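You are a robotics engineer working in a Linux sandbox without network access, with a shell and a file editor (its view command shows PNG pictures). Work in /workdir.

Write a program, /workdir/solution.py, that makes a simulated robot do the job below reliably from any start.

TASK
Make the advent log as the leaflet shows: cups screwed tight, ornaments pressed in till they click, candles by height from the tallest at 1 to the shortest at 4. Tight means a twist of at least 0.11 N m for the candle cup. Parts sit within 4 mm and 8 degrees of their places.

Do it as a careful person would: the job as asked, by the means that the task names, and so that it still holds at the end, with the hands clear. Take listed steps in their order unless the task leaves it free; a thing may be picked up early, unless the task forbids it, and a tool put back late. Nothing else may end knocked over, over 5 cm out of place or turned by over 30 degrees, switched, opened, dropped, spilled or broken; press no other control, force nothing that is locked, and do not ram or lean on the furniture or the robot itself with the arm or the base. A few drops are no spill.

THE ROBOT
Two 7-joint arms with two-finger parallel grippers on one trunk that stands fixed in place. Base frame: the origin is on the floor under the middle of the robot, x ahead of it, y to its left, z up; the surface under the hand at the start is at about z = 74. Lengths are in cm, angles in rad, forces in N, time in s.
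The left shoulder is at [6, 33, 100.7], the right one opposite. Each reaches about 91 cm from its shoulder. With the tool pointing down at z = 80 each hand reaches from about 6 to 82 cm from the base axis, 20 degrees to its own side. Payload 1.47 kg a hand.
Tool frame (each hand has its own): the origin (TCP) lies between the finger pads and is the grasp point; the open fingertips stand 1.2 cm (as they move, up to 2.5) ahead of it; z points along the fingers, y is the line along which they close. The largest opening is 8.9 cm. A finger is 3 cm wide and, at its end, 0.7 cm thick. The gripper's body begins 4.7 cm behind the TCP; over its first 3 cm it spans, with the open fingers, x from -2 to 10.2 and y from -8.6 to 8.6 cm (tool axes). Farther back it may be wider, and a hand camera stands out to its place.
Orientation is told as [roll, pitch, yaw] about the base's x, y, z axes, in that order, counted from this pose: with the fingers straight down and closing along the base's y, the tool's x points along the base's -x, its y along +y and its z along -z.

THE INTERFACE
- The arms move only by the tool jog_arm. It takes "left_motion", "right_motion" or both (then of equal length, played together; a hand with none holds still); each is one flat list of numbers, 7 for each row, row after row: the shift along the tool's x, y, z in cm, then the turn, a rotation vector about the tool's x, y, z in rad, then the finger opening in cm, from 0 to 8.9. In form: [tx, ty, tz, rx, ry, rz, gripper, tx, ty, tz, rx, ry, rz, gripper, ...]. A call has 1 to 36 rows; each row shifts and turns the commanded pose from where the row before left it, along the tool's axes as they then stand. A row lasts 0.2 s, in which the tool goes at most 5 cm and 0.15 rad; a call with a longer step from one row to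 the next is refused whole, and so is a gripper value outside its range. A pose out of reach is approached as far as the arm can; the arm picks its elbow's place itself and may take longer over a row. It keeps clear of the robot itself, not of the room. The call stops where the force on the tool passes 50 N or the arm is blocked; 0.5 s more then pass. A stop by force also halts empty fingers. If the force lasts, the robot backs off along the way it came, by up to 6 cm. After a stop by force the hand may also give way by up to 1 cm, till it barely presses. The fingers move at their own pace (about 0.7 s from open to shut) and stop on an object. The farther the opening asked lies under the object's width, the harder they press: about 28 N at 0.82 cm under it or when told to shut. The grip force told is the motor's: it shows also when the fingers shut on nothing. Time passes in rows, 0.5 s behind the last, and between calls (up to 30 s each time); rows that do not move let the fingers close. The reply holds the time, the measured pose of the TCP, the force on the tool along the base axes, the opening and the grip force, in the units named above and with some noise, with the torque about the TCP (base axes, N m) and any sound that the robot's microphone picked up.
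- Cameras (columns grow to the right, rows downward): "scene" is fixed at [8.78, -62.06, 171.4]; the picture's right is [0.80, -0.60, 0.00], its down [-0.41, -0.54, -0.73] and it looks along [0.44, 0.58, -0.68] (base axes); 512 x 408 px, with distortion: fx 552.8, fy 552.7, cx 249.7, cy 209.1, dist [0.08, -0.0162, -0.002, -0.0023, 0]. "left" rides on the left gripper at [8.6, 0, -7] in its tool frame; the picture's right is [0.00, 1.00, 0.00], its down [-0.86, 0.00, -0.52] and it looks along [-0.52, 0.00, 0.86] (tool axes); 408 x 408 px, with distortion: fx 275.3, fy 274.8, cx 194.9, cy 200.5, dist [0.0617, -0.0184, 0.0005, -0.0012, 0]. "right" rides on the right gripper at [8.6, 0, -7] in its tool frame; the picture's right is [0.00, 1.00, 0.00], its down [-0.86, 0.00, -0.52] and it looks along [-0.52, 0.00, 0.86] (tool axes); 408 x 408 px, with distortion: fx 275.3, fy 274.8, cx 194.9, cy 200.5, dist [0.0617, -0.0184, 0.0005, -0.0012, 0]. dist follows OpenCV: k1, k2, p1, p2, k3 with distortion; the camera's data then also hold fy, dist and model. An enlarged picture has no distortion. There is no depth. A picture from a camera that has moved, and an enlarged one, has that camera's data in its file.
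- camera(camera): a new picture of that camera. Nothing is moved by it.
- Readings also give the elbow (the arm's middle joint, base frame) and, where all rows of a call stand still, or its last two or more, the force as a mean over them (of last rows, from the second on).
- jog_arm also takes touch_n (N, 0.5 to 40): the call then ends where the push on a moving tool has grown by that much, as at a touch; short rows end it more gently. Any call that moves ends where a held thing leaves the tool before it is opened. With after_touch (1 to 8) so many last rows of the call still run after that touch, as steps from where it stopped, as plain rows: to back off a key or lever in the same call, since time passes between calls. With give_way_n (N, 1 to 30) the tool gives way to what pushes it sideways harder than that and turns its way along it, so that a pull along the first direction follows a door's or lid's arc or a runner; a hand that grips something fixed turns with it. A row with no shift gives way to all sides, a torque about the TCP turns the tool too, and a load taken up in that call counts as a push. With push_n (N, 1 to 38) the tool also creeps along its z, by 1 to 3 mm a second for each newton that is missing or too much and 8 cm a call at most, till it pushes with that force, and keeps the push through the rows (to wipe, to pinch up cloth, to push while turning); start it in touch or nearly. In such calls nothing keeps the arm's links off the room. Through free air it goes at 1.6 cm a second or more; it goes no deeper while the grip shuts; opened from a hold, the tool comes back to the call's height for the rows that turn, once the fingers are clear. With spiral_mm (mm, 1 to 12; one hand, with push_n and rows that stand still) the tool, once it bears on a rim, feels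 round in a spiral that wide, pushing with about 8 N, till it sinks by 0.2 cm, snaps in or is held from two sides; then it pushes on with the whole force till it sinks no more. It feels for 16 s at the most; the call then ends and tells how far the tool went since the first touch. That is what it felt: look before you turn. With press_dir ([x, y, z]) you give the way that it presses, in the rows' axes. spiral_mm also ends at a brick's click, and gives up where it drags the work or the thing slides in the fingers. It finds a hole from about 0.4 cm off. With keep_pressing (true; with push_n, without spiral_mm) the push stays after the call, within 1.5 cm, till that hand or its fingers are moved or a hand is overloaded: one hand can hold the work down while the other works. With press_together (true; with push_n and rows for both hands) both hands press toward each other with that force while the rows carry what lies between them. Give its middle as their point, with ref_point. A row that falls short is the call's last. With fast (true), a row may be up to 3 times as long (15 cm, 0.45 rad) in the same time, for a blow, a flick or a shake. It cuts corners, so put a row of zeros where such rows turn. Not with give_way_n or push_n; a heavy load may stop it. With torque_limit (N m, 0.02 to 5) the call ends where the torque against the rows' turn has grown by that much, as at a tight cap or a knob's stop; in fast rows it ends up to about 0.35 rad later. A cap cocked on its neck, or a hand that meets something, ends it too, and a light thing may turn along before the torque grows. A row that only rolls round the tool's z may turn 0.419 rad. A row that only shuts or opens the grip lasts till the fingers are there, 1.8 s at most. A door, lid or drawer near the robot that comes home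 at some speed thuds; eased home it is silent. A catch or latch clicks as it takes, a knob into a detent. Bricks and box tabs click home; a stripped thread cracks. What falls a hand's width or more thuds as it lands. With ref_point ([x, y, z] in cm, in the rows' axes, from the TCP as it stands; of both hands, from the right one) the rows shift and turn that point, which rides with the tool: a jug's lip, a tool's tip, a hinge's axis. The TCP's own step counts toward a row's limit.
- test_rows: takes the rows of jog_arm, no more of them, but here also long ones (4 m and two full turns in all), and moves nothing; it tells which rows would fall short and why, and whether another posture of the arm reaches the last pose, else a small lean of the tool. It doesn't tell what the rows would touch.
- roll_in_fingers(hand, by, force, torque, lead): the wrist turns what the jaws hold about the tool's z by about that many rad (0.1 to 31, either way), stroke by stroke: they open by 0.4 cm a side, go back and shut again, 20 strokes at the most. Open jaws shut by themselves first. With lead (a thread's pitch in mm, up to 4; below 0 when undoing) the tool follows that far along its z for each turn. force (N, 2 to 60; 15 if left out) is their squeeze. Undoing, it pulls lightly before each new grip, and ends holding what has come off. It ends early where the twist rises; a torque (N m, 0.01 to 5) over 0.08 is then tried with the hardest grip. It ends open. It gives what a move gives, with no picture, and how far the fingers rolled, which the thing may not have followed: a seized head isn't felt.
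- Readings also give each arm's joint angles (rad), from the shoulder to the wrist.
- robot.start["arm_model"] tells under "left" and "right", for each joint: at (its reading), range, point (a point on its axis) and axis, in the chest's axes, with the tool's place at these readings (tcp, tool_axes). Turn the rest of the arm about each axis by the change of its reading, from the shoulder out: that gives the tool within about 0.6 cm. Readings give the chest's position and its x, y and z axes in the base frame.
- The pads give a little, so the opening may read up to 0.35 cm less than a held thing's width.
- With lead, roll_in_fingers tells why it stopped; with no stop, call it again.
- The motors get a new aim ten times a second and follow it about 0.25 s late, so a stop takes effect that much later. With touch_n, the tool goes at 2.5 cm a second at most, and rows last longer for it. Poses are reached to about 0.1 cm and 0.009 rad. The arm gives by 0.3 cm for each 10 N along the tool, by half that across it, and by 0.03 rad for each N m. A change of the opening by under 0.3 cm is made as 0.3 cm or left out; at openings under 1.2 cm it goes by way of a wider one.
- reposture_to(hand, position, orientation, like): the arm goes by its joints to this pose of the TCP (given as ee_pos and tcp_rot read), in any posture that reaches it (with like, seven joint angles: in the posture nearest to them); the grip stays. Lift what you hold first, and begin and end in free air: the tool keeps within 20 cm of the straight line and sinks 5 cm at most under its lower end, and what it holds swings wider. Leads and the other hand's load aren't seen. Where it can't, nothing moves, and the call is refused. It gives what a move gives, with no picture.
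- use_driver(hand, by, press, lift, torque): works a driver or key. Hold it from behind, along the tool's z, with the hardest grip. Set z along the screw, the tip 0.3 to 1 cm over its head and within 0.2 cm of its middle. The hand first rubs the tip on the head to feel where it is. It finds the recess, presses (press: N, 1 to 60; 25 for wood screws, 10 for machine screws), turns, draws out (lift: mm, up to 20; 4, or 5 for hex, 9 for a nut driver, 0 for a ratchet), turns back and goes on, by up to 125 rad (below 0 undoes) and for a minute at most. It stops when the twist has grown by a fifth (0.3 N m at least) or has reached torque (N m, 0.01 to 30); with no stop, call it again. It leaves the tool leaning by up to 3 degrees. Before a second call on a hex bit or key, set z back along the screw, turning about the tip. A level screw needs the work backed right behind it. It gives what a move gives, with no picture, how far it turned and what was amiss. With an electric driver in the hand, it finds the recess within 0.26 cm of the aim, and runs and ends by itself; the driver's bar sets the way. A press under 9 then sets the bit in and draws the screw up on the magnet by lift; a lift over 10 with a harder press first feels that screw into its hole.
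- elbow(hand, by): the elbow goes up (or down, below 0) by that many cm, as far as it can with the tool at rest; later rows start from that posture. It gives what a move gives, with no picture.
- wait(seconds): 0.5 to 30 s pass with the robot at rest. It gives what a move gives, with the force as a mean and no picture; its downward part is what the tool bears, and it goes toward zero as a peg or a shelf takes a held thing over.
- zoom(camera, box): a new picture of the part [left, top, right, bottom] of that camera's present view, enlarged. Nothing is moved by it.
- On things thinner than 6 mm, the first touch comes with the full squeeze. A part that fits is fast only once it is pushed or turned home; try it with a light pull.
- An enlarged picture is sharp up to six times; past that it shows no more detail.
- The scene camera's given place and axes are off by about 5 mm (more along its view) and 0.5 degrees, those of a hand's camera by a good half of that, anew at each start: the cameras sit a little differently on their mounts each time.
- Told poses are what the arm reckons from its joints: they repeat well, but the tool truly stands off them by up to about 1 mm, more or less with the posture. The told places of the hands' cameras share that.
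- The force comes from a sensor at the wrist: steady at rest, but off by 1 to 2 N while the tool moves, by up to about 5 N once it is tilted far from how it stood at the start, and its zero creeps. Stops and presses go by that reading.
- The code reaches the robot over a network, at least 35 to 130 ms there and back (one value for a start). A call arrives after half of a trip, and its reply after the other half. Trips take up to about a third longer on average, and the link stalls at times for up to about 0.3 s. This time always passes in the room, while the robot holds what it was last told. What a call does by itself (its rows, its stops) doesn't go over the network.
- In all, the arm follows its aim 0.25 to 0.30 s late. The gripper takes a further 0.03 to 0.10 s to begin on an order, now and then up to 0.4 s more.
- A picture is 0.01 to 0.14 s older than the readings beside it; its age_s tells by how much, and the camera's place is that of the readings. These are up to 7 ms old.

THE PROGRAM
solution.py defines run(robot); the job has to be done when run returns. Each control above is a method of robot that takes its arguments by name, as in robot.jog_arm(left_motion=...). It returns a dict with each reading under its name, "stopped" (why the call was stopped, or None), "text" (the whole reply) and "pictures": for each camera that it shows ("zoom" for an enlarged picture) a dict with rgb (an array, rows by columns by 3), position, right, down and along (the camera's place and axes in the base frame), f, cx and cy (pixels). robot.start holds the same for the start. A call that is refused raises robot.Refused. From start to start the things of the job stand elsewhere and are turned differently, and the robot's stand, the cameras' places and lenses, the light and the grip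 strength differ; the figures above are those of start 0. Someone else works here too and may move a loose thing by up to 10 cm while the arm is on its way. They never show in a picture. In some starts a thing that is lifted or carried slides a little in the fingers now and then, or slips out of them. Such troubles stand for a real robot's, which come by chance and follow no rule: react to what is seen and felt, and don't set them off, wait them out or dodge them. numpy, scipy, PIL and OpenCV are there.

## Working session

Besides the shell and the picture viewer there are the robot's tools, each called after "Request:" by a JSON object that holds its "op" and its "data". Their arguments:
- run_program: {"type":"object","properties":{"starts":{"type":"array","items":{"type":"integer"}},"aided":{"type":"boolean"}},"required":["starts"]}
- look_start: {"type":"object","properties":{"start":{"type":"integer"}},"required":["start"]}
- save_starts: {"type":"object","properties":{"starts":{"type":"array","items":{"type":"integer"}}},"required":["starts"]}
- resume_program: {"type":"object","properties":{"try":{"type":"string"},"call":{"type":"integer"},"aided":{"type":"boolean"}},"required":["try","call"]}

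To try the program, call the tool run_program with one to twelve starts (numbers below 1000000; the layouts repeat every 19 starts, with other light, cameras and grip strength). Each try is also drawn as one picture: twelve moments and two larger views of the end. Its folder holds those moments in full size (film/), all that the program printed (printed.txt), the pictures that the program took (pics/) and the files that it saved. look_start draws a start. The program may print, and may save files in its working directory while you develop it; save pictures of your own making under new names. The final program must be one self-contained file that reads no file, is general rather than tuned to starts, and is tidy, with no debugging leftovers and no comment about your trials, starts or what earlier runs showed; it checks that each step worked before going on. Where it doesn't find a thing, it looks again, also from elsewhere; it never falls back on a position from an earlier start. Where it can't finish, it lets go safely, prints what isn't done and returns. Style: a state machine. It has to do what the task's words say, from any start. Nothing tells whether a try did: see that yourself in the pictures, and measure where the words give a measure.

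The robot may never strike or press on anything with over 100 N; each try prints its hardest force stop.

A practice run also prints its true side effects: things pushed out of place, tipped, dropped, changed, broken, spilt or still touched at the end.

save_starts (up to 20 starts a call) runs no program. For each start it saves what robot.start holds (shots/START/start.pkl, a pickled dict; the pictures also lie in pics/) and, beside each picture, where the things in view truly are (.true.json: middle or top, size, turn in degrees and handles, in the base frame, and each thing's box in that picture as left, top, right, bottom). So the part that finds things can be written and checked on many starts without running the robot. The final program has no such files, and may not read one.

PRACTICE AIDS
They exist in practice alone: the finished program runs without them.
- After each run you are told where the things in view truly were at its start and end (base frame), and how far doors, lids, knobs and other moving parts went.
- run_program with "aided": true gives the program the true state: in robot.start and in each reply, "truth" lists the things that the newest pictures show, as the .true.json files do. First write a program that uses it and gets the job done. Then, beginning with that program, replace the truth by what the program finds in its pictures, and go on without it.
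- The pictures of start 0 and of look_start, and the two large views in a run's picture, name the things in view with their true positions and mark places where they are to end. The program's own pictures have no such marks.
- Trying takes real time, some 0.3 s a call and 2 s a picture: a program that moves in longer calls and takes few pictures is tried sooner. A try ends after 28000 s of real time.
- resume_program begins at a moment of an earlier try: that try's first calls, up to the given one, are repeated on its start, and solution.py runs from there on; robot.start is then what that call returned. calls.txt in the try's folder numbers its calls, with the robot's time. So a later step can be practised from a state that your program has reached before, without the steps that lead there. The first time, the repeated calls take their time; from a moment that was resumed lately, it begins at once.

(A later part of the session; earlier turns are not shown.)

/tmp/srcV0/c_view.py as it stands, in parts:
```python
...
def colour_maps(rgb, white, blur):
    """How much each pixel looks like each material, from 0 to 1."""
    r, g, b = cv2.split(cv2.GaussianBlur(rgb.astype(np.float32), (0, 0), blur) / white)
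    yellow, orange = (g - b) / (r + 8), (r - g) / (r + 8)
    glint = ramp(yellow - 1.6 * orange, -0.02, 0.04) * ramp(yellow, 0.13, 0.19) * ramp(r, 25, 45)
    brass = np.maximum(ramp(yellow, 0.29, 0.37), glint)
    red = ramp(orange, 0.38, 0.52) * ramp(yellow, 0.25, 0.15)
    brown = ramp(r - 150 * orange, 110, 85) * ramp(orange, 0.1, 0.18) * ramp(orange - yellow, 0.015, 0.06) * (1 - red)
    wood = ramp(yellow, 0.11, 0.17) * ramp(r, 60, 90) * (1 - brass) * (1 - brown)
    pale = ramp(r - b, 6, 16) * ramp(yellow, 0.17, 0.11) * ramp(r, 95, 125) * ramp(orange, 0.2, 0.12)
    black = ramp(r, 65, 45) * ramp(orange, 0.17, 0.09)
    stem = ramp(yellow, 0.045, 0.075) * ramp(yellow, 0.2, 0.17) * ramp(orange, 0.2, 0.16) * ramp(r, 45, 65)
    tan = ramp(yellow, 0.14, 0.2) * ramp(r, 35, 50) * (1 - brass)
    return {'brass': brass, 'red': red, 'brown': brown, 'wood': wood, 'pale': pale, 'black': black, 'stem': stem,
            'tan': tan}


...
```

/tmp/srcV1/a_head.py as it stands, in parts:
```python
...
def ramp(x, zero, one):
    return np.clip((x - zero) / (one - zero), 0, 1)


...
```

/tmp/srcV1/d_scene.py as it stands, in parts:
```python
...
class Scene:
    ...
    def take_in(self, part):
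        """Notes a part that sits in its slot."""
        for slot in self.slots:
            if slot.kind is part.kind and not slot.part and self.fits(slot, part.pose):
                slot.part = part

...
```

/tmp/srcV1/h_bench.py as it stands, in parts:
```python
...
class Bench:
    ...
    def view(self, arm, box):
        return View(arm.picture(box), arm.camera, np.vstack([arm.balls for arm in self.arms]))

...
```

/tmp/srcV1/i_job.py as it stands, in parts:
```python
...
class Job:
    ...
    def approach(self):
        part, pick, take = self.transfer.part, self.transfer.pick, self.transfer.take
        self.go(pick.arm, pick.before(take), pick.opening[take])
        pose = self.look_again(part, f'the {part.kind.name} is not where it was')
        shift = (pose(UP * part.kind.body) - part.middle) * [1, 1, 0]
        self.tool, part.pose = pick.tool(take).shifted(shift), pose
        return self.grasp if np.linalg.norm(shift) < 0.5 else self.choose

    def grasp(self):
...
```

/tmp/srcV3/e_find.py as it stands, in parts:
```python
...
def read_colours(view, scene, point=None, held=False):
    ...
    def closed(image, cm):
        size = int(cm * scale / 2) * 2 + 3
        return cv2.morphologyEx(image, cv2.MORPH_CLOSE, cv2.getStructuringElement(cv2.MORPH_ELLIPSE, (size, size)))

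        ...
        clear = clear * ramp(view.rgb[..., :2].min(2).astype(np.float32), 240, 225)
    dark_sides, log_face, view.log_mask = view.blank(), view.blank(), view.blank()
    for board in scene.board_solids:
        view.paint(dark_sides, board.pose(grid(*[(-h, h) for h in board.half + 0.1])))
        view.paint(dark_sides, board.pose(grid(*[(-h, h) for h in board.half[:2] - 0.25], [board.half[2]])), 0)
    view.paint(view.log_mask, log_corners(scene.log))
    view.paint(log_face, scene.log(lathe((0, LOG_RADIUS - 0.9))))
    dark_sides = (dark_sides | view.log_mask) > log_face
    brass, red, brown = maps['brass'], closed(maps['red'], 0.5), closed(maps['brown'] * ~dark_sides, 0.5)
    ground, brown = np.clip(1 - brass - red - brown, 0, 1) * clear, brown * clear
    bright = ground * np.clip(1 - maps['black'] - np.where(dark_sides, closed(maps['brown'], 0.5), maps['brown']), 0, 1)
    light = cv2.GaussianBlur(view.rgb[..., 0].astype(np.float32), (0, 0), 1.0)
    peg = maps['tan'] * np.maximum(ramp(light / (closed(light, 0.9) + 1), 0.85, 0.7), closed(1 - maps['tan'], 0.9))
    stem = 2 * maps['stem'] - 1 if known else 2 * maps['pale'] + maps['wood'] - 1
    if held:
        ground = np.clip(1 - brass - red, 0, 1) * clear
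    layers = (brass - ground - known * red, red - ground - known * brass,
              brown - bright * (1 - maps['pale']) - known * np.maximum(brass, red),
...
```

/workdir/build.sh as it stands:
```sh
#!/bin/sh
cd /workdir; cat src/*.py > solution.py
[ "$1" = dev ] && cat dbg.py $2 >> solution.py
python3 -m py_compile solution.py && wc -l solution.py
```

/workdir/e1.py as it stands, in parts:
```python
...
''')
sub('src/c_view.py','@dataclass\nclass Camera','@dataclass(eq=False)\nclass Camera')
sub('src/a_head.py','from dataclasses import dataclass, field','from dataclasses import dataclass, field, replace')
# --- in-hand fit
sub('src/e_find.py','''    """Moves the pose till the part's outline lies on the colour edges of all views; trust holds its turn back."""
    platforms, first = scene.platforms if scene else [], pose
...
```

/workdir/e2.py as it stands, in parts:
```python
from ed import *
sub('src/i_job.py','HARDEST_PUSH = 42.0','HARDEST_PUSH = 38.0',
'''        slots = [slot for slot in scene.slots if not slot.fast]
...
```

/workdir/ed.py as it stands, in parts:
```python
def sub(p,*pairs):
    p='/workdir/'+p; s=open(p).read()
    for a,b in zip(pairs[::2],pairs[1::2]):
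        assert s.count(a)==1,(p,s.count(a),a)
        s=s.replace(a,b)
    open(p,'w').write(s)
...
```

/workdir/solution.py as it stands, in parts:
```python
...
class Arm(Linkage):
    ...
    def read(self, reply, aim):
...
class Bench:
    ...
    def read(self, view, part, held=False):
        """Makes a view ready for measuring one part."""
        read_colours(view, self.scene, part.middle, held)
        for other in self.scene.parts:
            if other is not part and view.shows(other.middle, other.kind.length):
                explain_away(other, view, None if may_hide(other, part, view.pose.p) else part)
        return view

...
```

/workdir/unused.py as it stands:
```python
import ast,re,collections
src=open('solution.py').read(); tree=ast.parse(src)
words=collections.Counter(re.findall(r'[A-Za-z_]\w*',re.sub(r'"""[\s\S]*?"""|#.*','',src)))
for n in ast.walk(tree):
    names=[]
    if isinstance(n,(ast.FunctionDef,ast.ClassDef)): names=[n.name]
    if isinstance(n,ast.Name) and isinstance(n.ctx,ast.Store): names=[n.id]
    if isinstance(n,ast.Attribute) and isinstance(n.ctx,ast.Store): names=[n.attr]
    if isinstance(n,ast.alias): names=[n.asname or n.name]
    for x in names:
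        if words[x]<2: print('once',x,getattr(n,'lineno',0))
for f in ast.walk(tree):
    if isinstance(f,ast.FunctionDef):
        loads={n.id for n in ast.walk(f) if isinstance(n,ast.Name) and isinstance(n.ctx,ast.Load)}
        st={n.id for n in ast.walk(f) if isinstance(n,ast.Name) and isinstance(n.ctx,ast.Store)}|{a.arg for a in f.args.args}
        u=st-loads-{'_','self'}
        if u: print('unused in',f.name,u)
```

```bash
cd /workdir && python3 - <<'E'
from ed import *
sub('src/c_view.py',"    brass = np.maximum(ramp(yellow, 0.29, 0.37), glint)\n","    golden = ramp(yellow, 0.29, 0.37)\n    brass = np.maximum(golden, glint)\n",
"""    return {'brass': brass, 'red': red, 'brown': brown, 'wood': wood, 'pale': pale, 'black': black, 'stem': stem,
            'tan': tan}""","""    return {'brass': brass, 'golden': golden, 'red': red, 'brown': brown, 'wood': wood, 'pale': pale, 'black': black,
            'stem': stem, 'tan': tan}""")
sub('src/e_find.py',"""so white tells nothing.\"\"\"""","""so white tells nothing.
    In bright light the log's top looks like a glint on brass, so in front of the log only golden pixels count.\"\"\"""",
"""    brass, red, brown = maps['brass'], closed(maps['red'], 0.5), closed(maps['brown'] * ~dark_sides, 0.5)
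""","""    brass = np.where(view.log_mask, maps['golden'], maps['brass'])
    red, brown = closed(maps['red'], 0.5), closed(maps['brown'] * ~dark_sides, 0.5)
""")
E
f=$(grep -l "confirm d27 cone moved \[ 1.14" runs/026_start*/dbg.txt); echo $f; grep -v '^      #' $f | grep -B8 -A22 "confirm d27 cone" | cut -c1-200; d=$(dirname $f); python3 mont.py /tmp/o.png 3 1.3 $d/d027_*.jpg $d/d028_*.jpg
```

```text
runs/026_start320/dbg.txt
GRASP t=659 cpu=59
CARRY t=665 cpu=59
  REFUSED reposture_to right [ 0.94  0.43  0.    1.95 -1.13  1.34 -0.78] it found no way there; nothing moved
ALIGN t=672 cpu=59
  log n 12 moved [0.02 0.06 0.  ] -0.03
  inhand d26 cone foot moved [ 0.02 -0.06  0.  ] axis [0.25 1.61] yaw 0.0 c [52.04 -6.96 83.01] err [ 0.04 -0.06  0.01] tilt 1.6 true 3 [14.99 16.34]
LOWER t=683 cpu=60
RELEASE t=690 cpu=60
  confirm d27 cone moved [ 1.14 -1.07 -0.  ] c [53.03 -8.07 80.23] err [ 1.03 -1.07 -0.07] tilt 0.0 true 0 [9.14 9.44]
CHOOSE t=693 cpu=60
  PLAN cone [ 61. -37.  77.] 0 right -> SLOT [67.6 -7.  77.9] lean 0 w 2.88 hold [0.   0.   4.12] cost 1.2 = 1.1 0.1 0.0
APPROACH t=693 cpu=61
  confirm d28 cone moved [-0.03 -0.03 -0.  ] c [ 60.76 -37.    77.23] err [-0.04  0.    0.03] tilt 0.0 true 0 [6.65 6.78]
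GRASP t=699 cpu=61
CARRY t=706 cpu=61
ALIGN t=708 cpu=61
  log n 14 moved [-0.04 -0.02  0.  ] -0.03
  inhand d29 cone foot moved [ 0.03 -0.01 -0.04] axis [-0.4   0.79] yaw 0.0 c [67.7  -7.06 83.09] err [-0.   -0.06 -0.01] tilt 0.9 true 0 [18.94 21.14]
LOWER t=716 cpu=62
RELEASE t=720 cpu=62
  confirm d30 cone moved [-0.1  -0.02 -0.  ] c [67.52 -7.13 80.23] err [-0.08 -0.03 -0.07] tilt 0.0 true 0 [6.26 6.84]
CHOOSE t=723 cpu=62
PRESS t=723 cpu=62
  confirm d31 cone moved [-0.    0.01 -0.  ] c [67.52 -7.12 80.23] err [-0.08 -0.02 -0.07] tilt 0.0 true 0 [6.22 6.88]
CHOOSE t=737 cpu=63
  PLAN cone [53. -8. 80.] 0 right -> SLOT [52.  -6.9 77.9] lean 0 w 2.88 hold [0.   0.   4.12] cost 1.1 = 1.1 0.0 0.0
APPROACH t=737 cpu=65
  confirm d32 cone moved [-0.99  1.   -0.  ] c [51.99 -7.08 80.23] err [-0.01 -0.08 -0.07] tilt 0.0 true 0 [6.48 6.73]
CHOOSE t=742 cpu=65
  PLAN cone [52. -7. 80.] 0 left -> SLOT [52.  -6.9 77.9] lean 0 w 2.88 hold [0.   0.   4.12] cost 1.1 = 1.1 0.0 0.0
APPROACH t=742 cpu=67
```

View /tmp/o.png

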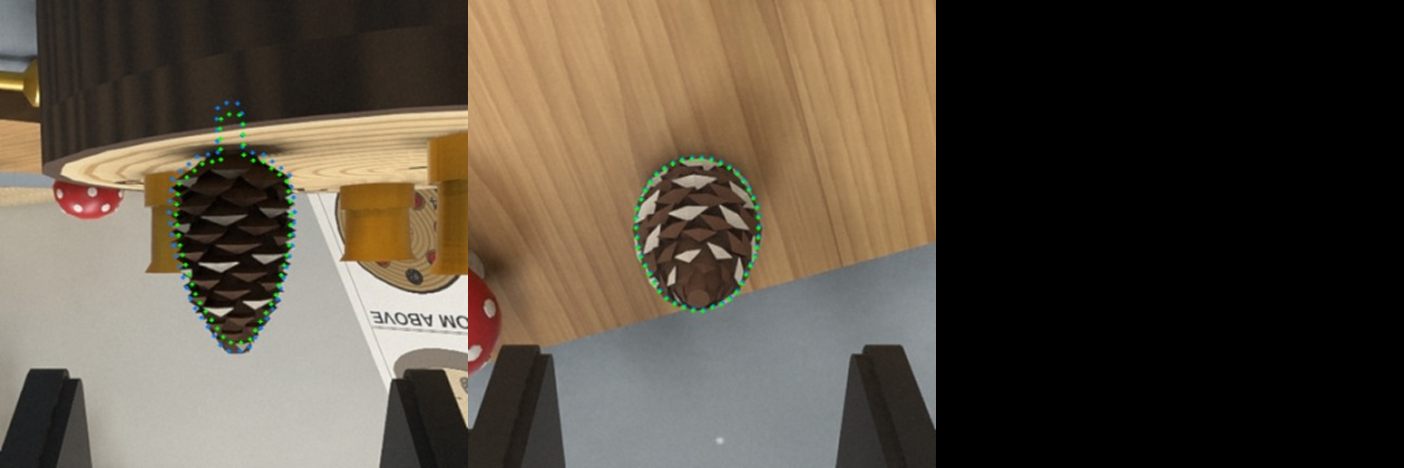

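```bash
cd /workdir && python3 - <<'E'
from ed import *
sub('src/i_job.py',"""        return self.grasp if np.linalg.norm(shift) < 0.5 else self.choose
""","""        if np.linalg.norm(shift) < 0.5:
            return self.grasp
        self.scene.take_in(part)
        return self.choose
""")
E
time (python3 t68.py 0.72,0.85,1.2 runs/026_start{303,304,310,317} > /tmp/a.txt 2>&1 &  python3 t68.py 0.72,0.85,1.2 runs/026_start{318,320,321,323} > /tmp/b.txt 2>&1; wait); cat /tmp/a.txt /tmp/b.txt | sed 's/array//'
```

```text
303 g0.72 G136 first 0.0 log 0.00 -0.0 n 65 boards [(0.0), (0.0)] leaflet (([0., 0.]), (0.0)) parts 13 []
303 g0.85 G161 first 0.0 log 0.00 0.0 n 65 boards [(0.0), (0.0)] leaflet (([0., 0.]), (0.0)) parts 13 []
303 g1.20 G228 first 0.1 log 0.00 0.0 n 63 boards [(0.0), (0.0)] leaflet (([0., 0.]), (0.0)) parts 13 []
304 g0.72 G140 first 0.1 log 0.00 0.0 n 61 boards [(0.0), (0.0)] leaflet (([0.2, 0. ]), (0.0)) parts 13 []
304 g0.85 G165 first 0.1 log 0.00 0.0 n 61 boards [(0.0), (0.0)] leaflet (([0.2, 0. ]), (0.0)) parts 13 []
304 g1.20 G234 first 0.1 log 0.00 -0.0 n 61 boards [(0.0), (0.0)] leaflet (([0., 0.]), (0.0)) parts 13 []
310 g0.72 G163 first 0.0 log 0.00 -0.0 n 60 boards [(0.0), (0.0)] leaflet (([0.1, 0.2]), (0.0)) parts 13 []
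310 g0.85 G192 first 0.0 log 0.00 -0.0 n 60 boards [(0.0), (0.0)] leaflet (([0., 0.]), (0.0)) parts 13 []
310 g1.20 G255 first 0.0 log 0.00 -0.0 n 60 boards [(0.0), (0.0)] leaflet (([0., 0.]), (0.0)) parts 13 []
317 g0.72 G152 first 0.0 log 0.00 0.0 n 66 boards [(0.0), (0.1)] leaflet (([0.2, 0. ]), (0.5)) parts 13 []
317 g0.85 G180 first 0.0 log 0.00 0.0 n 66 boards [(0.0), (0.0)] leaflet (([0.2, 0. ]), (0.5)) parts 13 []
317 g1.20 G254 first 0.0 log 0.00 0.0 n 66 boards [(0.0), (0.0)] leaflet (([0., 0.]), (0.0)) parts 13 []
318 g0.72 G138 first 0.0 log 0.00 -0.0 n 64 boards [(0.0), (0.0)] leaflet (([0., 0.]), (0.0)) parts 13 []
318 g0.85 G164 first 0.0 log 0.00 0.0 n 64 boards [(0.0), (0.0)] leaflet (([0., 0.]), (0.0)) parts 13 []
318 g1.20 G231 first 0.0 log 0.00 0.0 n 56 boards [(0.0), (0.0)] leaflet (([0., 0.]), (0.0)) parts 13 []
320 g0.72 G152 first 0.1 log 0.00 -0.0 n 64 boards [(0.0), (0.0)] leaflet (([0. , 0.1]), (0.0)) parts 13 []
320 g0.85 G180 first 0.1 log 0.00 -0.0 n 64 boards [(0.0), (0.0)] leaflet (([0. , 0.1]), (0.0)) parts 13 []
320 g1.20 G254 first 0.1 log 0.00 -0.0 n 64 boards [(0.0), (0.0)] leaflet (([0., 0.]), (0.0)) parts 13 []
321 g0.72 G142 first 0.1 log 0.00 0.0 n 64 boards [(0.0), (0.0)] leaflet (([0.2, 0. ]), (0.5)) parts 13 []
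321 g0.85 G168 first 0.1 log 0.00 0.0 n 64 boards [(0.0), (0.0)] leaflet (([0., 0.]), (0.0)) parts 13 []
321 g1.20 G237 first 0.1 log 0.00 0.0 n 64 boards [(0.0), (0.0)] leaflet (([-0.2,  0. ]), (0.0)) parts 13 []
323 g0.72 G138 first 0.0 log 0.00 -0.0 n 61 boards [(0.0), (0.0)] leaflet (([0.1, 0. ]), (0.5)) parts 13 []
323 g0.85 G163 first 0.0 log 0.00 -0.0 n 61 boards [(0.0), (0.0)] leaflet (([ 0. , -0.1]), (0.0)) parts 13 []
323 g1.20 G230 first 0.0 log 0.00 -0.0 n 58 boards [(0.0), (0.0)] leaflet (([-0.1,  0. ]), (0.0)) parts 13 []
real	4m24.560s
user	8m8.790s
sys	0m1.682s
```

```bash
cd /workdir && ./build.sh && awk 'length>120' solution.py; python3 unused.py; python3 -c "import ast;ast.parse(open('solution.py').read())"; grep -c "DEV ONLY" solution.py; cp solution.py final_030.py; rm -rf src_030_backup; cp -r src src_030_backup; cat chk.py; head -c 1500 r025.txt; diff final_029.py solution.py | grep -c '^[<>]'
```

```text
2282 solution.py
once __matmul__ 85
once __call__ 88
0
import numpy as np,sys
# per start: log x y yaw | 4 candles tallest..shortest xyz | 4 cups xyz | 2 cones xyz | 2 toadstools xyz | star xyz yaw
for line in open(sys.argv[1]):
    v=list(map(float,line.replace('|',' ').split())); s=int(v[0]); lx,ly,yaw=v[1:4]; P=np.array(v[4:43]).reshape(13,3); sy=v[43]
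    a=np.radians(yaw+90); R=np.array([[np.cos(a),-np.sin(a)],[np.sin(a),np.cos(a)]]); L=(P[:,:2]-[lx,ly])@R
    studs=np.array([(4.7,4.7),(4.7,-4.7),(-4.7,-4.7),(-4.7,4.7)])
    def near(p,q):
        d=np.linalg.norm(p[:,None]-np.array(q),axis=2); assert len(set(d.argmin(1)))==len(q); return d.min(1).max()
    off=[np.linalg.norm(L[:4]-studs,axis=1).max(),near(L[4:8],studs),near(L[8:10],[(7.78,0),(-7.78,0)]),near(L[10:12],[(0,7.78),(0,-7.78)]),np.linalg.norm(L[12])]
    dz=np.abs(P[:,2]-([86,84.7,83.5,82.2]+[79.9]*4+[80.2]*2+[79.8]*2+[82.9])).max()
    print(s,'worst off mm (candle,cup,cone,toad,star)',(10*np.array(off)).round(1),'height mm %.0f'%(10*dz),'star deg %.0f'%((sy-yaw+90)%180-90))
312 59.5 2.6 -94 | 64.5 7.0 86.0 63.9 -2.4 84.7 54.5 -1.8 83.5 55.1 7.6 82.2 | 63.9 -2.4 79.9 55.1 7.6 79.9 64.5 7.0 79.9 54.5 -1.8 79.9 | 51.7 3.1 80.2 67.3 2.1 80.2 | 59.0 -5.2 79.8 60.0 10.4 79.8 | 59.5 2.6 82.9 -92
313 65.1 5.0 -88 | 69.6 9.8 86.0 69.9 0.4 84.7 60.5 0.2 83.5 60.2 9.6 82.2 | 60.2 9.6 79.9 69.9 0.4 79.9 69.6 9.8 79.9 60.5 0.2 79.9 | 57.3 4.8 80.2 72.9 5.2 80.2 | 65.3 -2.8 79.8 64.8 12.8 79.8 | 65.1 5.0 82.9 -88
314 63.5 4.7 -179 | 68.3 0.1 86.0 58.9 -0.1 84.7 58.7 9.3 83.5 68.0 9.5 82.2 | 58.6 9.3 79.9 58.9 -0.1 79.9 68.0 9.5 79.9 68.3 0.1 79.9 | 63.3 12.5 80.2 63.6 -3.1 80.2 | 55.7 4.5 79.8 71.2 4.9 79.8 | 63.5 4.7 82.9 -178
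315 59.4 5.1 -90 | 64.1 9.7 86.0 64.1 0.3 84.7 54.7 0.4 83.5 54.7 9.8 82.2 | 54.7 9.8 79.9 54.7 0.4 79.9 64.1 0.3 79.9 64.1 9.7 79.9 | 51.6 5.1 80.2 67.2 5.0 80.2 | 59.3 -2.7 79.8 59.5 12.9 79.8 | 59.4 5.1 82.9 -91
316 62.9 -1.7 -87 | 67.4 3.2 86.0 67.8 -6.2 84.7 58.4 -6.6 83.5 58.0 2.8 82.2 | 58.0 2.8 79.9 58.4 -6.6 79.9 67.4 3.2 79.9 67.8 -6.2 79.9 | 70.7 -1.4 80.2 55.1 -2.1 80.2 | 63.2 -9.5 79.8 62.5 6.1 79.8 | 62.9 -1.7 82.9 93
317 64.8 3.7 -92 | 69.7 8.3 86.0 69.4 -1.2 84.7 59.9 -0.8 83.5 60.3 8.6 82.2 | 69.7 8.3 79.9 60.3 8.6 79.9 69.4 -1.1 79.9 60.0 -0.8 79.9 | 57.0 4.0 80.2 72.6 3.5 80.2 | 64.6 -4.1 79.8 65.1 11.5 79.8 | 64.8 3.7 82.9 -92
318 61.6 8.5 -89 | 66.2 13.3 86.0 66.4 3.9 84.7 57.0 3.8 83.5 56.8 13.2 82.2 | 66.2 13.3 79.9 66.4 3.9 79.9 57.0 3.8 79.9 56.8 13.1 79.9 | 69.4 8.7 80.2 53.8 8.4 80.2 | 61.5 16.3 79.8 61.7 0.761
```

Request:
{"op": "run_program", "data": {"starts": [330,333,334,335,336,337,338,339,343,344,345,346]}}

```text
start 330: the program ran to its end; ended at 1496 s after 1057 calls; force stops 1, the hardest at 50 N; side effects: none; picture: runs/030_start330/film.png
truly, at the start (base frame, cm): log slice middle [52.7, 8.2, 76.6], turned 76.0 degrees; tallest candle middle [67.3, 32.0, 80.6], turned 90.0 degrees; tall candle middle [67.3, 26.0, 79.4], turned 90.0 degrees; short candle middle [71.0, 42.1, 77.7], turned -155.0 degrees; shortest candle middle [60.8, 32.0, 76.9], turned 90.0 degrees; candle cup middle [56.8, 44.8, 75.4], turned -15.0 degrees; candle cup middle [54.6, 29.5, 77.0], turned 50.0 degrees; candle cup middle [67.3, -10.0, 77.0], turned 90.0 degrees; candle cup middle [67.3, -22.0, 77.0], turned 90.0 degrees; frosted cone middle [77.8, -21.9, 75.4], turned 51.0 degrees; frosted cone middle [60.8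, -22.0, 77.2], turned -90.0 degrees; wooden toadstool middle [60.8, -10.0, 76.8], turned -90.0 degrees; wooden toadstool middle [50.5, -16.3, 76.8], turned 145.0 degrees; star pick middle [67.3, -16.0, 79.9], turned -90.0 degrees; two-hook tree half middle [65.3, -69.9, 85.0], turned -90.0 degrees; tree board middle [69.3, -70.5, 74.8], turned -90.0 degrees
truly, at the end (base frame, cm): log slice middle [52.6, 8.2, 76.6], turned 75.0 degrees; tallest candle middle [46.9, 4.8, 86.0], turned 63.0 degrees; tall candle middle [49.3, 13.9, 84.7], turned 66.0 degrees; short candle middle [58.4, 11.5, 83.5], turned 170.0 degrees; shortest candle middle [56.0, 2.4, 82.2], turned 57.0 degrees; candle cup middle [58.4, 11.5, 79.9], turned -93.0 degrees; candle cup middle [49.3, 13.9, 79.9], turned 27.0 degrees; candle cup middle [46.9, 4.8, 79.9], turned 119.0 degrees; candle cup middle [56.0, 2.4, 79.9], turned 112.0 degrees; frosted cone middle [45.1, 10.2, 80.2], turned 134.0 degrees; frosted cone middle [60.2, 6.2, 80.2], turned -68.0 degrees; wooden toadstool middle [50.6, 0.6, 79.8], turned -71.0 degrees; wooden toadstool middle [54.6, 15.7, 79.8], turned 166.0 degrees; star pick middle [52.6, 8.2, 82.9], turned -105.0 degrees; candle board middle [60.8, 32.0, 74.8], turned -90.0 degrees; pick board middle [60.8, -16.2, 74.8], turned -90.0 degrees
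survey: the marks on the log are not clear
carry: the right arm was stopped on its way or lost its load
The advent log is made.

start 333: the program ran to its end; ended at 1285 s after 838 calls; force stops 0; side effects: none; picture: runs/030_start333/film.png
truly, at the start (base frame, cm): log slice middle [63.5, 4.7, 76.6], turned -179.0 degrees; tallest candle middle [74.8, 26.8, 80.6], turned 87.0 degrees; tall candle middle [74.6, 20.8, 79.4], turned 87.0 degrees; short candle middle [75.1, 32.8, 78.1], turned 87.0 degrees; candle cup middle [66.6, 36.1, 77.0], turned 45.0 degrees; candle cup middle [61.5, 24.5, 77.0], turned -104.0 degrees; candle cup middle [78.2, -21.6, 75.4], turned -78.0 degrees; candle cup middle [72.4, -30.3, 77.0], turned -78.0 degrees; frosted cone middle [58.6, -10.2, 75.5], turned 9.0 degrees; frosted cone middle [65.3, -28.5, 77.2], turned -83.0 degrees; wooden toadstool middle [63.9, -16.6, 76.8], turned -83.0 degrees; wooden toadstool middle [58.9, -29.3, 76.8], turned -83.0 degrees; star pick middle [68.1, -7.2, 75.7], turned 176.0 degrees; pick board middle [64.6, -22.6, 74.8], turned -83.0 degrees
truly, at the end (base frame, cm): log slice middle [63.4, 4.7, 76.6], turned -179.0 degrees; tallest candle middle [68.3, 0.1, 86.0], turned 60.0 degrees; tall candle middle [58.8, -0.2, 84.7], turned 58.0 degrees; short candle middle [58.6, 9.3, 83.5], turned 69.0 degrees; shortest candle middle [68.0, 9.4, 82.2], turned 72.0 degrees; candle cup middle [68.0, 9.5, 79.9], turned 55.0 degrees; candle cup middle [58.8, -0.1, 79.9], turned -116.0 degrees; candle cup middle [68.2, 0.1, 79.9], turned -35.0 degrees; candle cup middle [58.6, 9.3, 79.9], turned -31.0 degrees; frosted cone middle [63.3, 12.5, 80.2], turned 153.0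 degrees; frosted cone middle [63.6, -3.1, 80.2], turned -59.0 degrees; wooden toadstool middle [55.6, 4.5, 79.8], turned -57.0 degrees; wooden toadstool middle [71.2, 4.8, 79.8], turned -76.0 degrees; star pick middle [63.4, 4.7, 82.9], turned -179.0 degrees; pick board middle [64.6, -22.6, 74.8], turned -83.0 degrees; candle board middle [68.3, 27.1, 74.8], turned -93.0 degrees
grasp: the cup was not caught well
choose: the star is not where it was
The advent log is made.

start 334: the program ran to its end; ended at 1197 s after 825 calls; force stops 0; side effects: none; picture: runs/030_start334/film.png
truly, at the start (base frame, cm): log slice middle [59.4, 5.1, 76.6], turned -90.0 degrees; tallest candle middle [65.0, 29.0, 80.6], turned 97.0 degrees; tall candle middle [65.7, 23.0, 79.4], turned 97.0 degrees; short candle middle [64.3, 34.9, 78.1], turned 97.0 degrees; shortest candle middle [58.6, 28.2, 76.9], turned 97.0 degrees; candle cup middle [55.3, 33.5, 77.0], turned 115.0 degrees; candle cup middle [54.8, 25.8, 77.0], turned 105.0 degrees; candle cup middle [66.1, -16.7, 77.0], turned 91.0 degrees; candle cup middle [74.3, -27.8, 75.4], turned -77.0 degrees; frosted cone middle [53.1, -16.9, 77.2], turned -89.0 degrees; frosted cone middle [59.7, -28.8, 77.2], turned -89.0 degrees; wooden toadstool middle [59.6, -16.8, 76.8], turned -89.0 degrees; wooden toadstool middle [53.2, -28.9, 76.8], turned -89.0 degrees; star pick middle [67.0, -8.6, 74.7], turned -80.0 degrees; candle board middle [58.6, 28.2, 74.8], turned -83.0 degrees; pick board middle [59.7, -22.8, 74.8], turned -89.0 degrees
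truly, at the end (base frame, cm): log slice middle [59.5, 5.1, 76.6], turned -90.0 degrees; tallest candle middle [64.2, 9.8, 86.0], turned 80.0 degrees; tall candle middle [64.2, 0.4, 84.7], turned 82.0 degrees; short candle middle [54.8, 0.4, 83.5], turned 67.0 degrees; shortest candle middle [54.8, 9.8, 82.2], turned 82.0 degrees; candle cup middle [54.8, 0.4, 79.9], turned 96.0 degrees; candle cup middle [54.8, 9.8, 79.9], turned 85.0 degrees; candle cup middle [64.2, 0.4, 79.9], turned 113.0 degrees; candle cup middle [64.2, 9.8, 79.9], turned 18.0 degrees; frosted cone middle [51.7, 5.1, 80.2], turned -59.0 degrees; frosted cone middle [67.3, 5.1, 80.2], turned -27.0 degrees; wooden toadstool middle [59.5, -2.7, 79.8], turned -75.0 degrees; wooden toadstool middle [59.5, 12.9, 79.8], turned -34.0 degrees; star pick middle [59.5, 5.1, 82.9], turned -90.0 degrees; candle board middle [58.6, 28.2, 74.8], turned -83.0 degrees; pick board middle [59.7, -22.8, 74.8], turned -89.0 degrees
The advent log is made.

start 335: the program ran to its end; ended at 1501 s after 985 calls; force stops 1, the hardest at 50 N; side effects: none; picture: runs/030_start335/film.png
truly, at the start (base frame, cm): log slice middle [63.0, -1.6, 76.6], turned -88.0 degrees; tallest candle middle [66.4, 22.0, 80.6], turned 89.0 degrees; tall candle middle [66.3, 16.0, 79.4], turned 89.0 degrees; short candle middle [71.2, 31.1, 77.7], turned 159.0 degrees; shortest candle middle [59.9, 22.1, 76.9], turned 89.0 degrees; candle cup middle [55.0, 24.8, 77.0], turned -54.0 degrees; candle cup middle [51.2, 14.1, 77.0], turned 44.0 degrees; candle cup middle [70.5, -17.2, 77.0], turned 8.0 degrees; candle cup middle [72.1, -35.6, 75.4], turned -9.0 degrees; frosted cone middle [54.3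, -20.0, 77.2], turned -90.0 degrees; frosted cone middle [64.7, -38.4, 75.4], turned -82.0 degrees; wooden toadstool middle [60.8, -20.0, 76.8], turned -90.0 degrees; wooden toadstool middle [54.3, -32.0, 76.8], turned -90.0 degrees; star pick middle [66.5, -15.5, 75.7], turned 55.0 degrees; pick board middle [60.8, -26.0, 74.8], turned -90.0 degrees; candle board middle [59.9, 22.1, 74.8], turned -91.0 degrees
truly, at the end (base frame, cm): log slice middle [63.0, -1.6, 76.6], turned -88.0 degrees; tallest candle middle [67.5, 3.2, 86.0], turned 77.0 degrees; tall candle middle [67.8, -6.1, 84.7], turned 71.0 degrees; short candle middle [58.5, -6.5, 83.5], turned 123.0 degrees; shortest candle middle [58.1, 2.9, 82.2], turned 63.0 degrees; candle cup middle [58.1, 2.9, 79.9], turned -76.0 degrees; candle cup middle [67.5, 3.3, 79.9], turned 48.0 degrees; candle cup middle [67.9, -6.1, 79.9], turned 16.0 degrees; candle cup middle [58.5, -6.5, 79.9], turned 26.0 degrees; frosted cone middle [70.8, -1.3, 80.2], turned -36.0 degrees; frosted cone middle [55.2, -1.9, 80.2], turned 63.0 degrees; wooden toadstool middle [63.3, -9.4, 79.8], turned -81.0 degrees; wooden toadstool middle [62.7, 6.2, 79.8], turned -57.0 degrees; star pick middle [63.0, -1.6, 82.9], turned 93.0 degrees; pick board middle [60.8, -26.0, 74.8], turned -90.0 degrees; candle board middle [59.9, 22.1, 74.8], turned -91.0 degrees
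The advent log is made.

start 336: the program ran to its end; ended at 1161 s after 754 calls; force stops 0; side effects: none; picture: runs/030_start336/film.png
truly, at the start (base frame, cm): log slice middle [64.8, 3.8, 76.6], turned -92.0 degrees; tallest candle middle [72.3, 27.0, 80.6], turned 90.0 degrees; tall candle middle [72.3, 21.0, 79.4], turned 90.0 degrees; short candle middle [76.3, 37.0, 77.7], turned 147.0 degrees; shortest candle middle [65.8, 27.0, 76.9], turned 90.0 degrees; candle cup middle [62.9, 39.9, 75.4], turned 2.0 degrees; candle cup middle [53.9, 19.0, 75.9], turned 113.0 degrees; candle cup middle [67.9, -22.3, 77.0], turned 122.0 degrees; candle cup middle [72.8, -27.4, 77.0], turned 94.0 degrees; frosted cone middle [59.0, -16.4, 77.2], turned -86.0 degrees; frosted cone middle [66.4, -27.9, 77.2], turned -86.0 degrees; wooden toadstool middle [50.4, -24.2, 75.8], turned -167.0 degrees; wooden toadstool middle [59.9, -28.4, 76.8], turned -86.0 degrees; star pick middle [83.1, -25.6, 74.7], turned -61.0 degrees; two-hook tree half middle [70.3, -74.9, 85.0], turned -90.0 degrees; candle board middle [65.8, 27.0, 74.8], turned -90.0 degrees
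truly, at the end (base frame, cm): log slice middle [64.7, 3.8, 76.6], turned -92.0 degrees; tallest candle middle [69.6, 8.3, 86.0], turned 82.0 degrees; tall candle middle [69.2, -1.1, 84.7], turned 69.0 degrees; short candle middle [59.8, -0.7, 83.5], turned 113.0 degrees; shortest candle middle [60.2, 8.7, 82.2], turned 74.0 degrees; candle cup middle [69.6, 8.3, 79.9], turned 21.0 degrees; candle cup middle [60.2, 8.7, 79.9], turned 177.0 degrees; candle cup middle [69.2, -1.1, 79.9], turned 150.0 degrees; candle cup middle [59.8, -0.7, 79.9], turned 131.0 degrees; frosted cone middle [56.9, 4.1, 80.2], turned -61.0 degrees; frosted cone middle [72.5, 3.5, 80.2], turned -92.0 degrees; wooden toadstool middle [64.4, -4.0, 79.8], turned 136.0 degrees; wooden toadstool middle [65.0, 11.6, 79.8], turned -4.0 degrees; star pick middle [64.7, 3.8, 82.9], turned -92.0 degrees; candle board middle [65.8, 27.0, 74.8], turned -90.0 degrees; pick board middle [65.9, -21.9, 74.8], turned -86.0 degrees
The advent log is made.

start 337: the program ran to its end; ended at 1304 s after 832 calls; force stops 0; side effects: none; picture: runs/030_start337/film.png
truly, at the start (base frame, cm): log slice middle [61.6, 8.6, 76.6], turned -89.0 degrees; tallest candle middle [66.3, 31.9, 80.6], turned 92.0 degrees; tall candle middle [66.5, 25.9, 79.4], turned 92.0 degrees; short candle middle [66.0, 37.9, 78.1], turned 92.0 degrees; shortest candle middle [59.8, 31.7, 76.9], turned 92.0 degrees; candle cup middle [53.2, 34.6, 77.0], turned 161.0 degrees; candle cup middle [46.0, 27.3, 75.4], turned 90.0 degrees; candle cup middle [70.3, -7.0, 77.0], turned 86.0 degrees; candle cup middle [75.1, -21.0, 75.4], turned 93.0 degrees; frosted cone middle [48.8, -8.0, 75.4],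 turned -140.0 degrees; frosted cone middle [60.9, -21.0, 77.2], turned -89.0 degrees; wooden toadstool middle [60.7, -9.0, 76.8], turned -89.0 degrees; wooden toadstool middle [49.8, -25.6, 75.7], turned -144.0 degrees; star pick middle [67.3, -14.9, 79.9], turned -89.0 degrees; pick board middle [60.8, -15.0, 74.8], turned -89.0 degrees; candle board middle [59.8, 31.7, 74.8], turned -88.0 degrees
truly, at the end (base frame, cm): log slice middle [61.5, 8.6, 76.6], turned -89.0 degrees; tallest candle middle [66.1, 13.4, 86.0], turned 72.0 degrees; tall candle middle [66.3, 4.0, 84.7], turned 80.0 degrees; short candle middle [56.9, 3.8, 83.5], turned 56.0 degrees; shortest candle middle [56.7, 13.2, 82.2], turned 77.0 degrees; candle cup middle [56.7, 13.2, 79.9], turned 138.0 degrees; candle cup middle [66.3, 4.0, 79.9], turned -33.0 degrees; candle cup middle [56.9, 3.8, 79.9], turned 113.0 degrees; candle cup middle [66.1, 13.4, 79.9], turned 94.0 degrees; frosted cone middle [69.3, 8.8, 80.2], turned -120.0 degrees; frosted cone middle [53.7, 8.4, 80.2], turned -62.0 degrees; wooden toadstool middle [61.3, 16.4, 79.8], turned -67.0 degrees; wooden toadstool middle [61.7, 0.8, 79.8], turned -104.0 degrees; star pick middle [61.5, 8.6, 82.9], turned -89.0 degrees; candle board middle [59.7, 31.7, 74.8], turned -88.0 degrees; pick board middle [60.8, -15.0, 74.8], turned -90.0 degrees
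The advent log is made.

start 338: the program ran to its end; ended at 1128 s after 744 calls; force stops 0; side effects: none; picture: runs/030_start338/film.png
truly, at the start (base frame, cm): log slice middle [61.2, -1.2, 76.6], turned -98.0 degrees; tallest candle middle [67.3, 22.0, 80.6], turned 90.0 degrees; tall candle middle [67.3, 16.0, 79.4], turned 90.0 degrees; short candle middle [72.3, 32.3, 77.7], turned -72.0 degrees; shortest candle middle [60.8, 22.0, 76.9], turned 90.0 degrees; candle cup middle [57.7, 30.9, 77.0], turned -120.0 degrees; candle cup middle [51.7, 18.2, 77.0], turned 110.0 degrees; candle cup middle [69.7, -18.8, 77.0], turned 166.0 degrees; candle cup middle [74.2, -32.2, 75.4], turned -90.0 degrees; frosted cone middle [53.8, -19.9, 77.2], turned -89.0 degrees; frosted cone middle [61.9, -37.0, 75.4], turned -13.0 degrees; wooden toadstool middle [60.3, -19.8, 76.8], turned -89.0 degrees; wooden toadstool middle [53.9, -31.9, 76.8], turned -89.0 degrees; star pick middle [73.4, -21.2, 74.7], turned -16.0 degrees; candle board middle [60.8, 22.0, 74.8], turned -90.0 degrees; pick board middle [60.4, -25.8, 74.8], turned -89.0 degrees
truly, at the end (base frame, cm): log slice middle [61.2, -1.3, 76.6], turned -98.0 degrees; tallest candle middle [66.5, 2.7, 86.0], turned 74.0 degrees; tall candle middle [65.2, -6.6, 84.7], turned 78.0 degrees; short candle middle [55.9, -5.3, 83.5], turned -109.0 degrees; shortest candle middle [57.2, 4.0, 82.2], turned 64.0 degrees; candle cup middle [55.9, -5.3, 79.9], turned -154.0 degrees; candle cup middle [66.5, 2.7, 79.9], turned 104.0 degrees; candle cup middle [57.2, 4.0, 79.9], turned -169.0 degrees; candle cup middle [65.2, -6.6, 79.9], turned 20.0 degrees; frosted cone middle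 [68.9, -2.4, 80.2], turned -84.0 degrees; frosted cone middle [53.5, -0.2, 80.2], turned 125.0 degrees; wooden toadstool middle [62.3, 6.4, 79.8], turned -71.0 degrees; wooden toadstool middle [60.1, -9.0, 79.8], turned -68.0 degrees; star pick middle [61.2, -1.3, 82.9], turned -99.0 degrees; pick board middle [60.3, -25.8, 74.8], turned -89.0 degrees; candle board middle [60.8, 22.0, 74.8], turned -90.0 degrees
The advent log is made.

start 339: the program ran to its end; ended at 1412 s after 980 calls; force stops 0; side effects: none; picture: runs/030_start339/film.png
truly, at the start (base frame, cm): log slice middle [59.8, -7.0, 76.6], turned -90.0 degrees; tallest candle middle [67.6, 20.3, 80.6], turned 78.0 degrees; tall candle middle [66.3, 14.4, 79.4], turned 78.0 degrees; short candle middle [68.8, 26.1, 78.1], turned 78.0 degrees; shortest candle middle [61.2, 21.6, 76.9], turned 78.0 degrees; candle cup middle [56.9, 24.9, 77.0], turned 39.0 degrees; candle cup middle [53.5, 10.6, 75.4], turned 175.0 degrees; candle cup middle [69.1, -20.1, 75.9], turned 131.0 degrees; candle cup middle [66.9, -34.8, 77.0], turned 89.0 degrees; frosted cone middle [47.5, -29.7, 75.5], turned 147.0 degrees; frosted cone middle [60.8, -37.0, 77.2], turned -90.0 degrees; wooden toadstool middle [60.8, -25.0, 76.8], turned -90.0 degrees; wooden toadstool middle [54.3, -37.0, 76.8], turned -90.0 degrees; star pick middle [51.4, -20.0, 74.7], turned -67.0 degrees; pick board middle [60.8, -31.0, 74.8], turned -90.0 degrees; candle board middle [61.2, 21.6, 74.8], turned -102.0 degrees
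truly, at the end (base frame, cm): log slice middle [59.8, -7.0, 76.6], turned -90.0 degrees; tallest candle middle [64.5, -2.3, 86.0], turned 56.0 degrees; tall candle middle [64.5, -11.7, 84.7], turned 57.0 degrees; short candle middle [55.1, -11.7, 83.5], turned 42.0 degrees; shortest candle middle [55.1, -2.2, 82.2], turned 61.0 degrees; candle cup middle [64.5, -11.7, 79.9], turned 42.0 degrees; candle cup middle [55.1, -2.2, 79.9], turned 164.0 degrees; candle cup middle [55.1, -11.6, 79.9], turned 104.0 degrees; candle cup middle [64.5, -2.3, 79.9], turned 128.0 degrees; frosted cone middle [52.0, -6.9, 80.2], turned 147.0 degrees; frosted cone middle [67.6, -7.0, 80.2], turned -61.0 degrees; wooden toadstool middle [59.8, -14.8, 79.8], turned -77.0 degrees; wooden toadstool middle [59.8, 0.8, 79.8], turned -60.0 degrees; star pick middle [59.8, -7.0, 82.9], turned 89.0 degrees; pick board middle [60.8, -31.1, 74.8], turned -90.0 degrees; candle board middle [61.2, 21.6, 74.8], turned -102.0 degrees
carry: the left arm was stopped on its way or lost its load
carry: the left arm was stopped on its way or lost its load
The advent log is made.

start 343: the program ran to its end; ended at 1139 s after 739 calls; force stops 0; side effects: none; picture: runs/030_start343/film.png
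truly, at the start (base frame, cm): log slice middle [59.8, -7.0, 76.6], turned -90.0 degrees; tallest candle middle [69.2, 16.6, 80.6], turned 74.0 degrees; tall candle middle [67.5, 10.8, 79.4], turned 74.0 degrees; short candle middle [70.9, 22.3, 78.1], turned 74.0 degrees; shortest candle middle [63.0, 18.4, 76.9], turned 74.0 degrees; candle cup middle [61.8, 23.5, 77.0], turned -88.0 degrees; candle cup middle [47.9, 13.6, 75.4], turned -107.0 degrees; candle cup middle [71.2, -24.2, 75.4], turned -100.0 degrees; candle cup middle [68.6, -37.5, 77.0], turned 124.0 degrees; frosted cone middle [52.5, -20.2, 75.5], turned -41.0 degrees; frosted cone middle [59.0, -38.1, 77.2], turned -83.0 degrees; wooden toadstool middle [57.5, -26.2, 76.8], turned -83.0 degrees; wooden toadstool middle [52.6, -38.9, 76.8], turned -83.0 degrees; star pick middle [64.7, -31.4, 79.9], turned -83.0 degrees; candle board middle [63.0, 18.4, 74.8], turned -106.0 degrees; pick board middle [58.3, -32.2, 74.8], turned -83.0 degrees
truly, at the end (base frame, cm): log slice middle [59.7, -7.1, 76.6], turned -90.0 degrees; tallest candle middle [64.5, -2.4, 86.0], turned 52.0 degrees; tall candle middle [64.4, -11.8, 84.7], turned 47.0 degrees; short candle middle [55.0, -11.7, 83.5], turned 34.0 degrees; shortest candle middle [55.0, -2.3, 82.2], turned 52.0 degrees; candle cup middle [55.1, -2.3, 79.9], turned -111.0 degrees; candle cup middle [64.5, -2.4, 79.9], turned 126.0 degrees; candle cup middle [64.4, -11.8, 79.9], turned -138.0 degrees; candle cup middle [55.0, -11.7, 79.9], turned 156.0 degrees; frosted cone middle [67.5, -7.1, 80.2], turned 136.0 degrees; frosted cone middle [51.9, -7.0, 80.2], turned -47.0 degrees; wooden toadstool middle [59.8, 0.7, 79.8], turned -67.0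 degrees; wooden toadstool middle [59.7, -14.9, 79.8], turned -63.0 degrees; star pick middle [59.7, -7.1, 82.9], turned -89.0 degrees; pick board middle [58.3, -32.1, 74.8], turned -83.0 degrees; candle board middle [63.0, 18.4, 74.8], turned -106.0 degrees
The advent log is made.

start 344: the program ran to its end; ended at 1085 s after 703 calls; force stops 0; side effects: none; picture: runs/030_start344/film.png
truly, at the start (base frame, cm): log slice middle [62.4, 9.0, 76.6], turned -92.0 degrees; tallest candle middle [69.1, 33.0, 80.6], turned 72.0 degrees; tall candle middle [67.3, 27.3, 79.4], turned 72.0 degrees; short candle middle [70.9, 38.7, 78.1], turned 72.0 degrees; shortest candle middle [62.9, 34.9, 76.9], turned 72.0 degrees; candle cup middle [56.6, 38.7, 77.0], turned -42.0 degrees; candle cup middle [55.3, 28.5, 77.0], turned -120.0 degrees; candle cup middle [68.1, -7.0, 77.0], turned 151.0 degrees; candle cup middle [74.6, -24.5, 75.4], turned 76.0 degrees; frosted cone middle [52.8, -11.1, 77.2], turned -83.0 degrees; frosted cone middle [59.3, -25.8, 77.2], turned 111.0 degrees; wooden toadstool middle [59.2, -10.3, 76.8], turned -83.0 degrees; wooden toadstool middle [46.0, -23.4, 75.8], turned -178.0 degrees; star pick middle [66.4, -15.4, 79.9], turned -83.0 degrees; candle board middle [62.9, 34.9, 74.8], turned -108.0 degrees; pick board middle [60.0, -16.2, 74.8], turned -83.0 degrees
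truly, at the end (base frame, cm): log slice middle [62.3, 8.9, 76.6], turned -92.0 degrees; tallest candle middle [67.1, 13.4, 86.0], turned 49.0 degrees; tall candle middle [66.8, 4.0, 84.7], turned 64.0 degrees; short candle middle [57.4, 4.3, 83.5], turned 33.0 degrees; shortest candle middle [57.7, 13.7, 82.2], turned 50.0 degrees; candle cup middle [57.7, 13.7, 79.9], turned -69.0 degrees; candle cup middle [66.8, 4.1, 79.9], turned -133.0 degrees; candle cup middle [57.4, 4.3, 79.9], turned 165.0 degrees; candle cup middle [67.1, 13.4, 79.9], turned 30.0 degrees; frosted cone middle [70.1, 8.7, 80.2], turned -61.0 degrees; frosted cone middle [54.5, 9.1, 80.2], turned 147.0 degrees; wooden toadstool middle [62.5, 16.7, 79.8], turned -55.0 degrees; wooden toadstool middle [62.1, 1.1, 79.8], turned -176.0 degrees; star pick middle [62.3, 8.9, 82.9], turned -92.0 degrees; candle board middle [62.9, 34.9, 74.8], turned -107.0 degrees; pick board middle [59.9, -16.2, 74.8], turned -83.0 degrees
The advent log is made.

start 345: the program ran to its end; ended at 1377 s after 908 calls; force stops 0; side effects: none; picture: runs/030_start345/film.png
truly, at the start (base frame, cm): log slice middle [59.0, -5.8, 76.6], turned -91.0 degrees; tallest candle middle [67.3, 17.0, 80.6], turned 90.0 degrees; tall candle middle [67.3, 11.0, 79.4], turned 90.0 degrees; short candle middle [67.3, 23.0, 78.1], turned 90.0 degrees; shortest candle middle [60.8, 17.0, 76.9], turned 90.0 degrees; candle cup middle [57.1, 30.1, 75.4], turned 18.0 degrees; candle cup middle [51.9, 8.8, 77.0], turned 54.0 degrees; candle cup middle [64.0, -23.7, 77.0], turned 14.0 degrees; candle cup middle [68.3, -43.8, 75.4], turned 176.0 degrees; frosted cone middle [52.4, -26.0, 77.2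], turned -84.0 degrees; frosted cone middle [52.5, -43.0, 75.4], turned -155.0 degrees; wooden toadstool middle [58.9, -25.3, 76.8], turned -84.0 degrees; wooden toadstool middle [43.9, -24.7, 76.3], turned -173.0 degrees; star pick middle [65.9, -30.6, 79.9], turned -84.0 degrees; pick board middle [59.5, -31.3, 74.8], turned -84.0 degrees; candle board middle [60.8, 17.0, 74.8], turned -90.0 degrees
truly, at the end (base frame, cm): log slice middle [59.0, -5.8, 76.6], turned -91.0 degrees; tallest candle middle [63.8, -1.2, 86.0], turned 71.0 degrees; tall candle middle [63.6, -10.6, 84.7], turned 71.0 degrees; short candle middle [54.2, -10.5, 83.5], turned 54.0 degrees; shortest candle middle [54.4, -1.1, 82.2], turned 76.0 degrees; candle cup middle [54.2, -10.4, 79.9], turned 59.0 degrees; candle cup middle [63.8, -1.2, 79.9], turned 54.0 degrees; candle cup middle [54.4, -1.0, 79.9], turned 27.0 degrees; candle cup middle [63.6, -10.6, 79.9], turned 92.0 degrees; frosted cone middle [51.2, -5.7, 80.2], turned -72.0 degrees; frosted cone middle [66.8, -6.0, 80.2], turned 135.0 degrees; wooden toadstool middle [58.9, -13.6, 79.8], turned -69.0 degrees; wooden toadstool middle [59.1, 2.0, 79.8], turned -110.0 degrees; star pick middle [59.0, -5.8, 82.9], turned -92.0 degrees; pick board middle [59.4, -31.3, 74.8], turned -84.0 degrees; candle board middle [60.8, 17.0, 74.8], turned -90.0 degrees
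approach: the cup is not where it was
The advent log is made.

start 346: the program ran to its end; ended at 1177 s after 759 calls; force stops 0; side effects: none; picture: runs/030_start346/film.png
truly, at the start (base frame, cm): log slice middle [62.3, 3.2, 76.6], turned -12.0 degrees; tallest candle middle [75.4, 29.9, 80.6], turned 92.0 degrees; tall candle middle [75.6, 23.9, 79.4], turned 92.0 degrees; short candle middle [75.3, 35.9, 78.1], turned 92.0 degrees; shortest candle middle [68.9, 29.7, 76.9], turned 92.0 degrees; candle cup middle [63.9, 33.5, 77.0], turned -23.0 degrees; candle cup middle [60.0, 25.1, 77.0], turned -143.0 degrees; candle cup middle [72.3, -15.0, 77.0], turned 90.0 degrees; candle cup middle [79.5, -28.6, 75.4], turned 84.0 degrees; frosted cone middle [59.3, -15.0, 77.2], turned -90.0 degrees; frosted cone middle [46.2, -19.6, 75.5], turned -80.0 degrees; wooden toadstool middle [65.8, -15.0, 76.8], turned -90.0 degrees; wooden toadstool middle [55.9, -35.1, 76.1], turned -142.0 degrees; star pick middle [72.3, -21.0, 79.9], turned -90.0 degrees; pick board middle [65.8, -21.0, 74.8], turned -90.0 degrees
truly, at the end (base frame, cm): log slice middle [62.3, 3.1, 76.6], turned -13.0 degrees; tallest candle middle [58.7, 8.8, 86.0], turned 70.0 degrees; tall candle middle [67.9, 6.7, 84.7], turned 81.0 degrees; short candle middle [65.8, -2.5, 83.5], turned 49.0 degrees; shortest candle middle [56.7, -0.4, 82.2], turned 58.0 degrees; candle cup middle [67.9, 6.7, 79.9], turned -38.0 degrees; candle cup middle [56.7, -0.4, 79.9], turned -163.0 degrees; candle cup middle [65.8, -2.5, 79.9], turned 110.0 degrees; candle cup middle [58.8, 8.8, 79.9], turned 154.0 degrees; frosted cone middle [64.0, 10.8, 80.2], turned -45.0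 degrees; frosted cone middle [60.6, -4.5, 80.2], turned 129.0 degrees; wooden toadstool middle [54.7, 4.9, 79.8], turned -72.0 degrees; wooden toadstool middle [69.9, 1.4, 79.8], turned 92.0 degrees; star pick middle [62.3, 3.1, 82.9], turned -13.0 degrees; pick board middle [65.8, -21.0, 74.8], turned -90.0 degrees; candle board middle [68.9, 29.7, 74.8], turned -88.0 degrees
The advent log is made.
```

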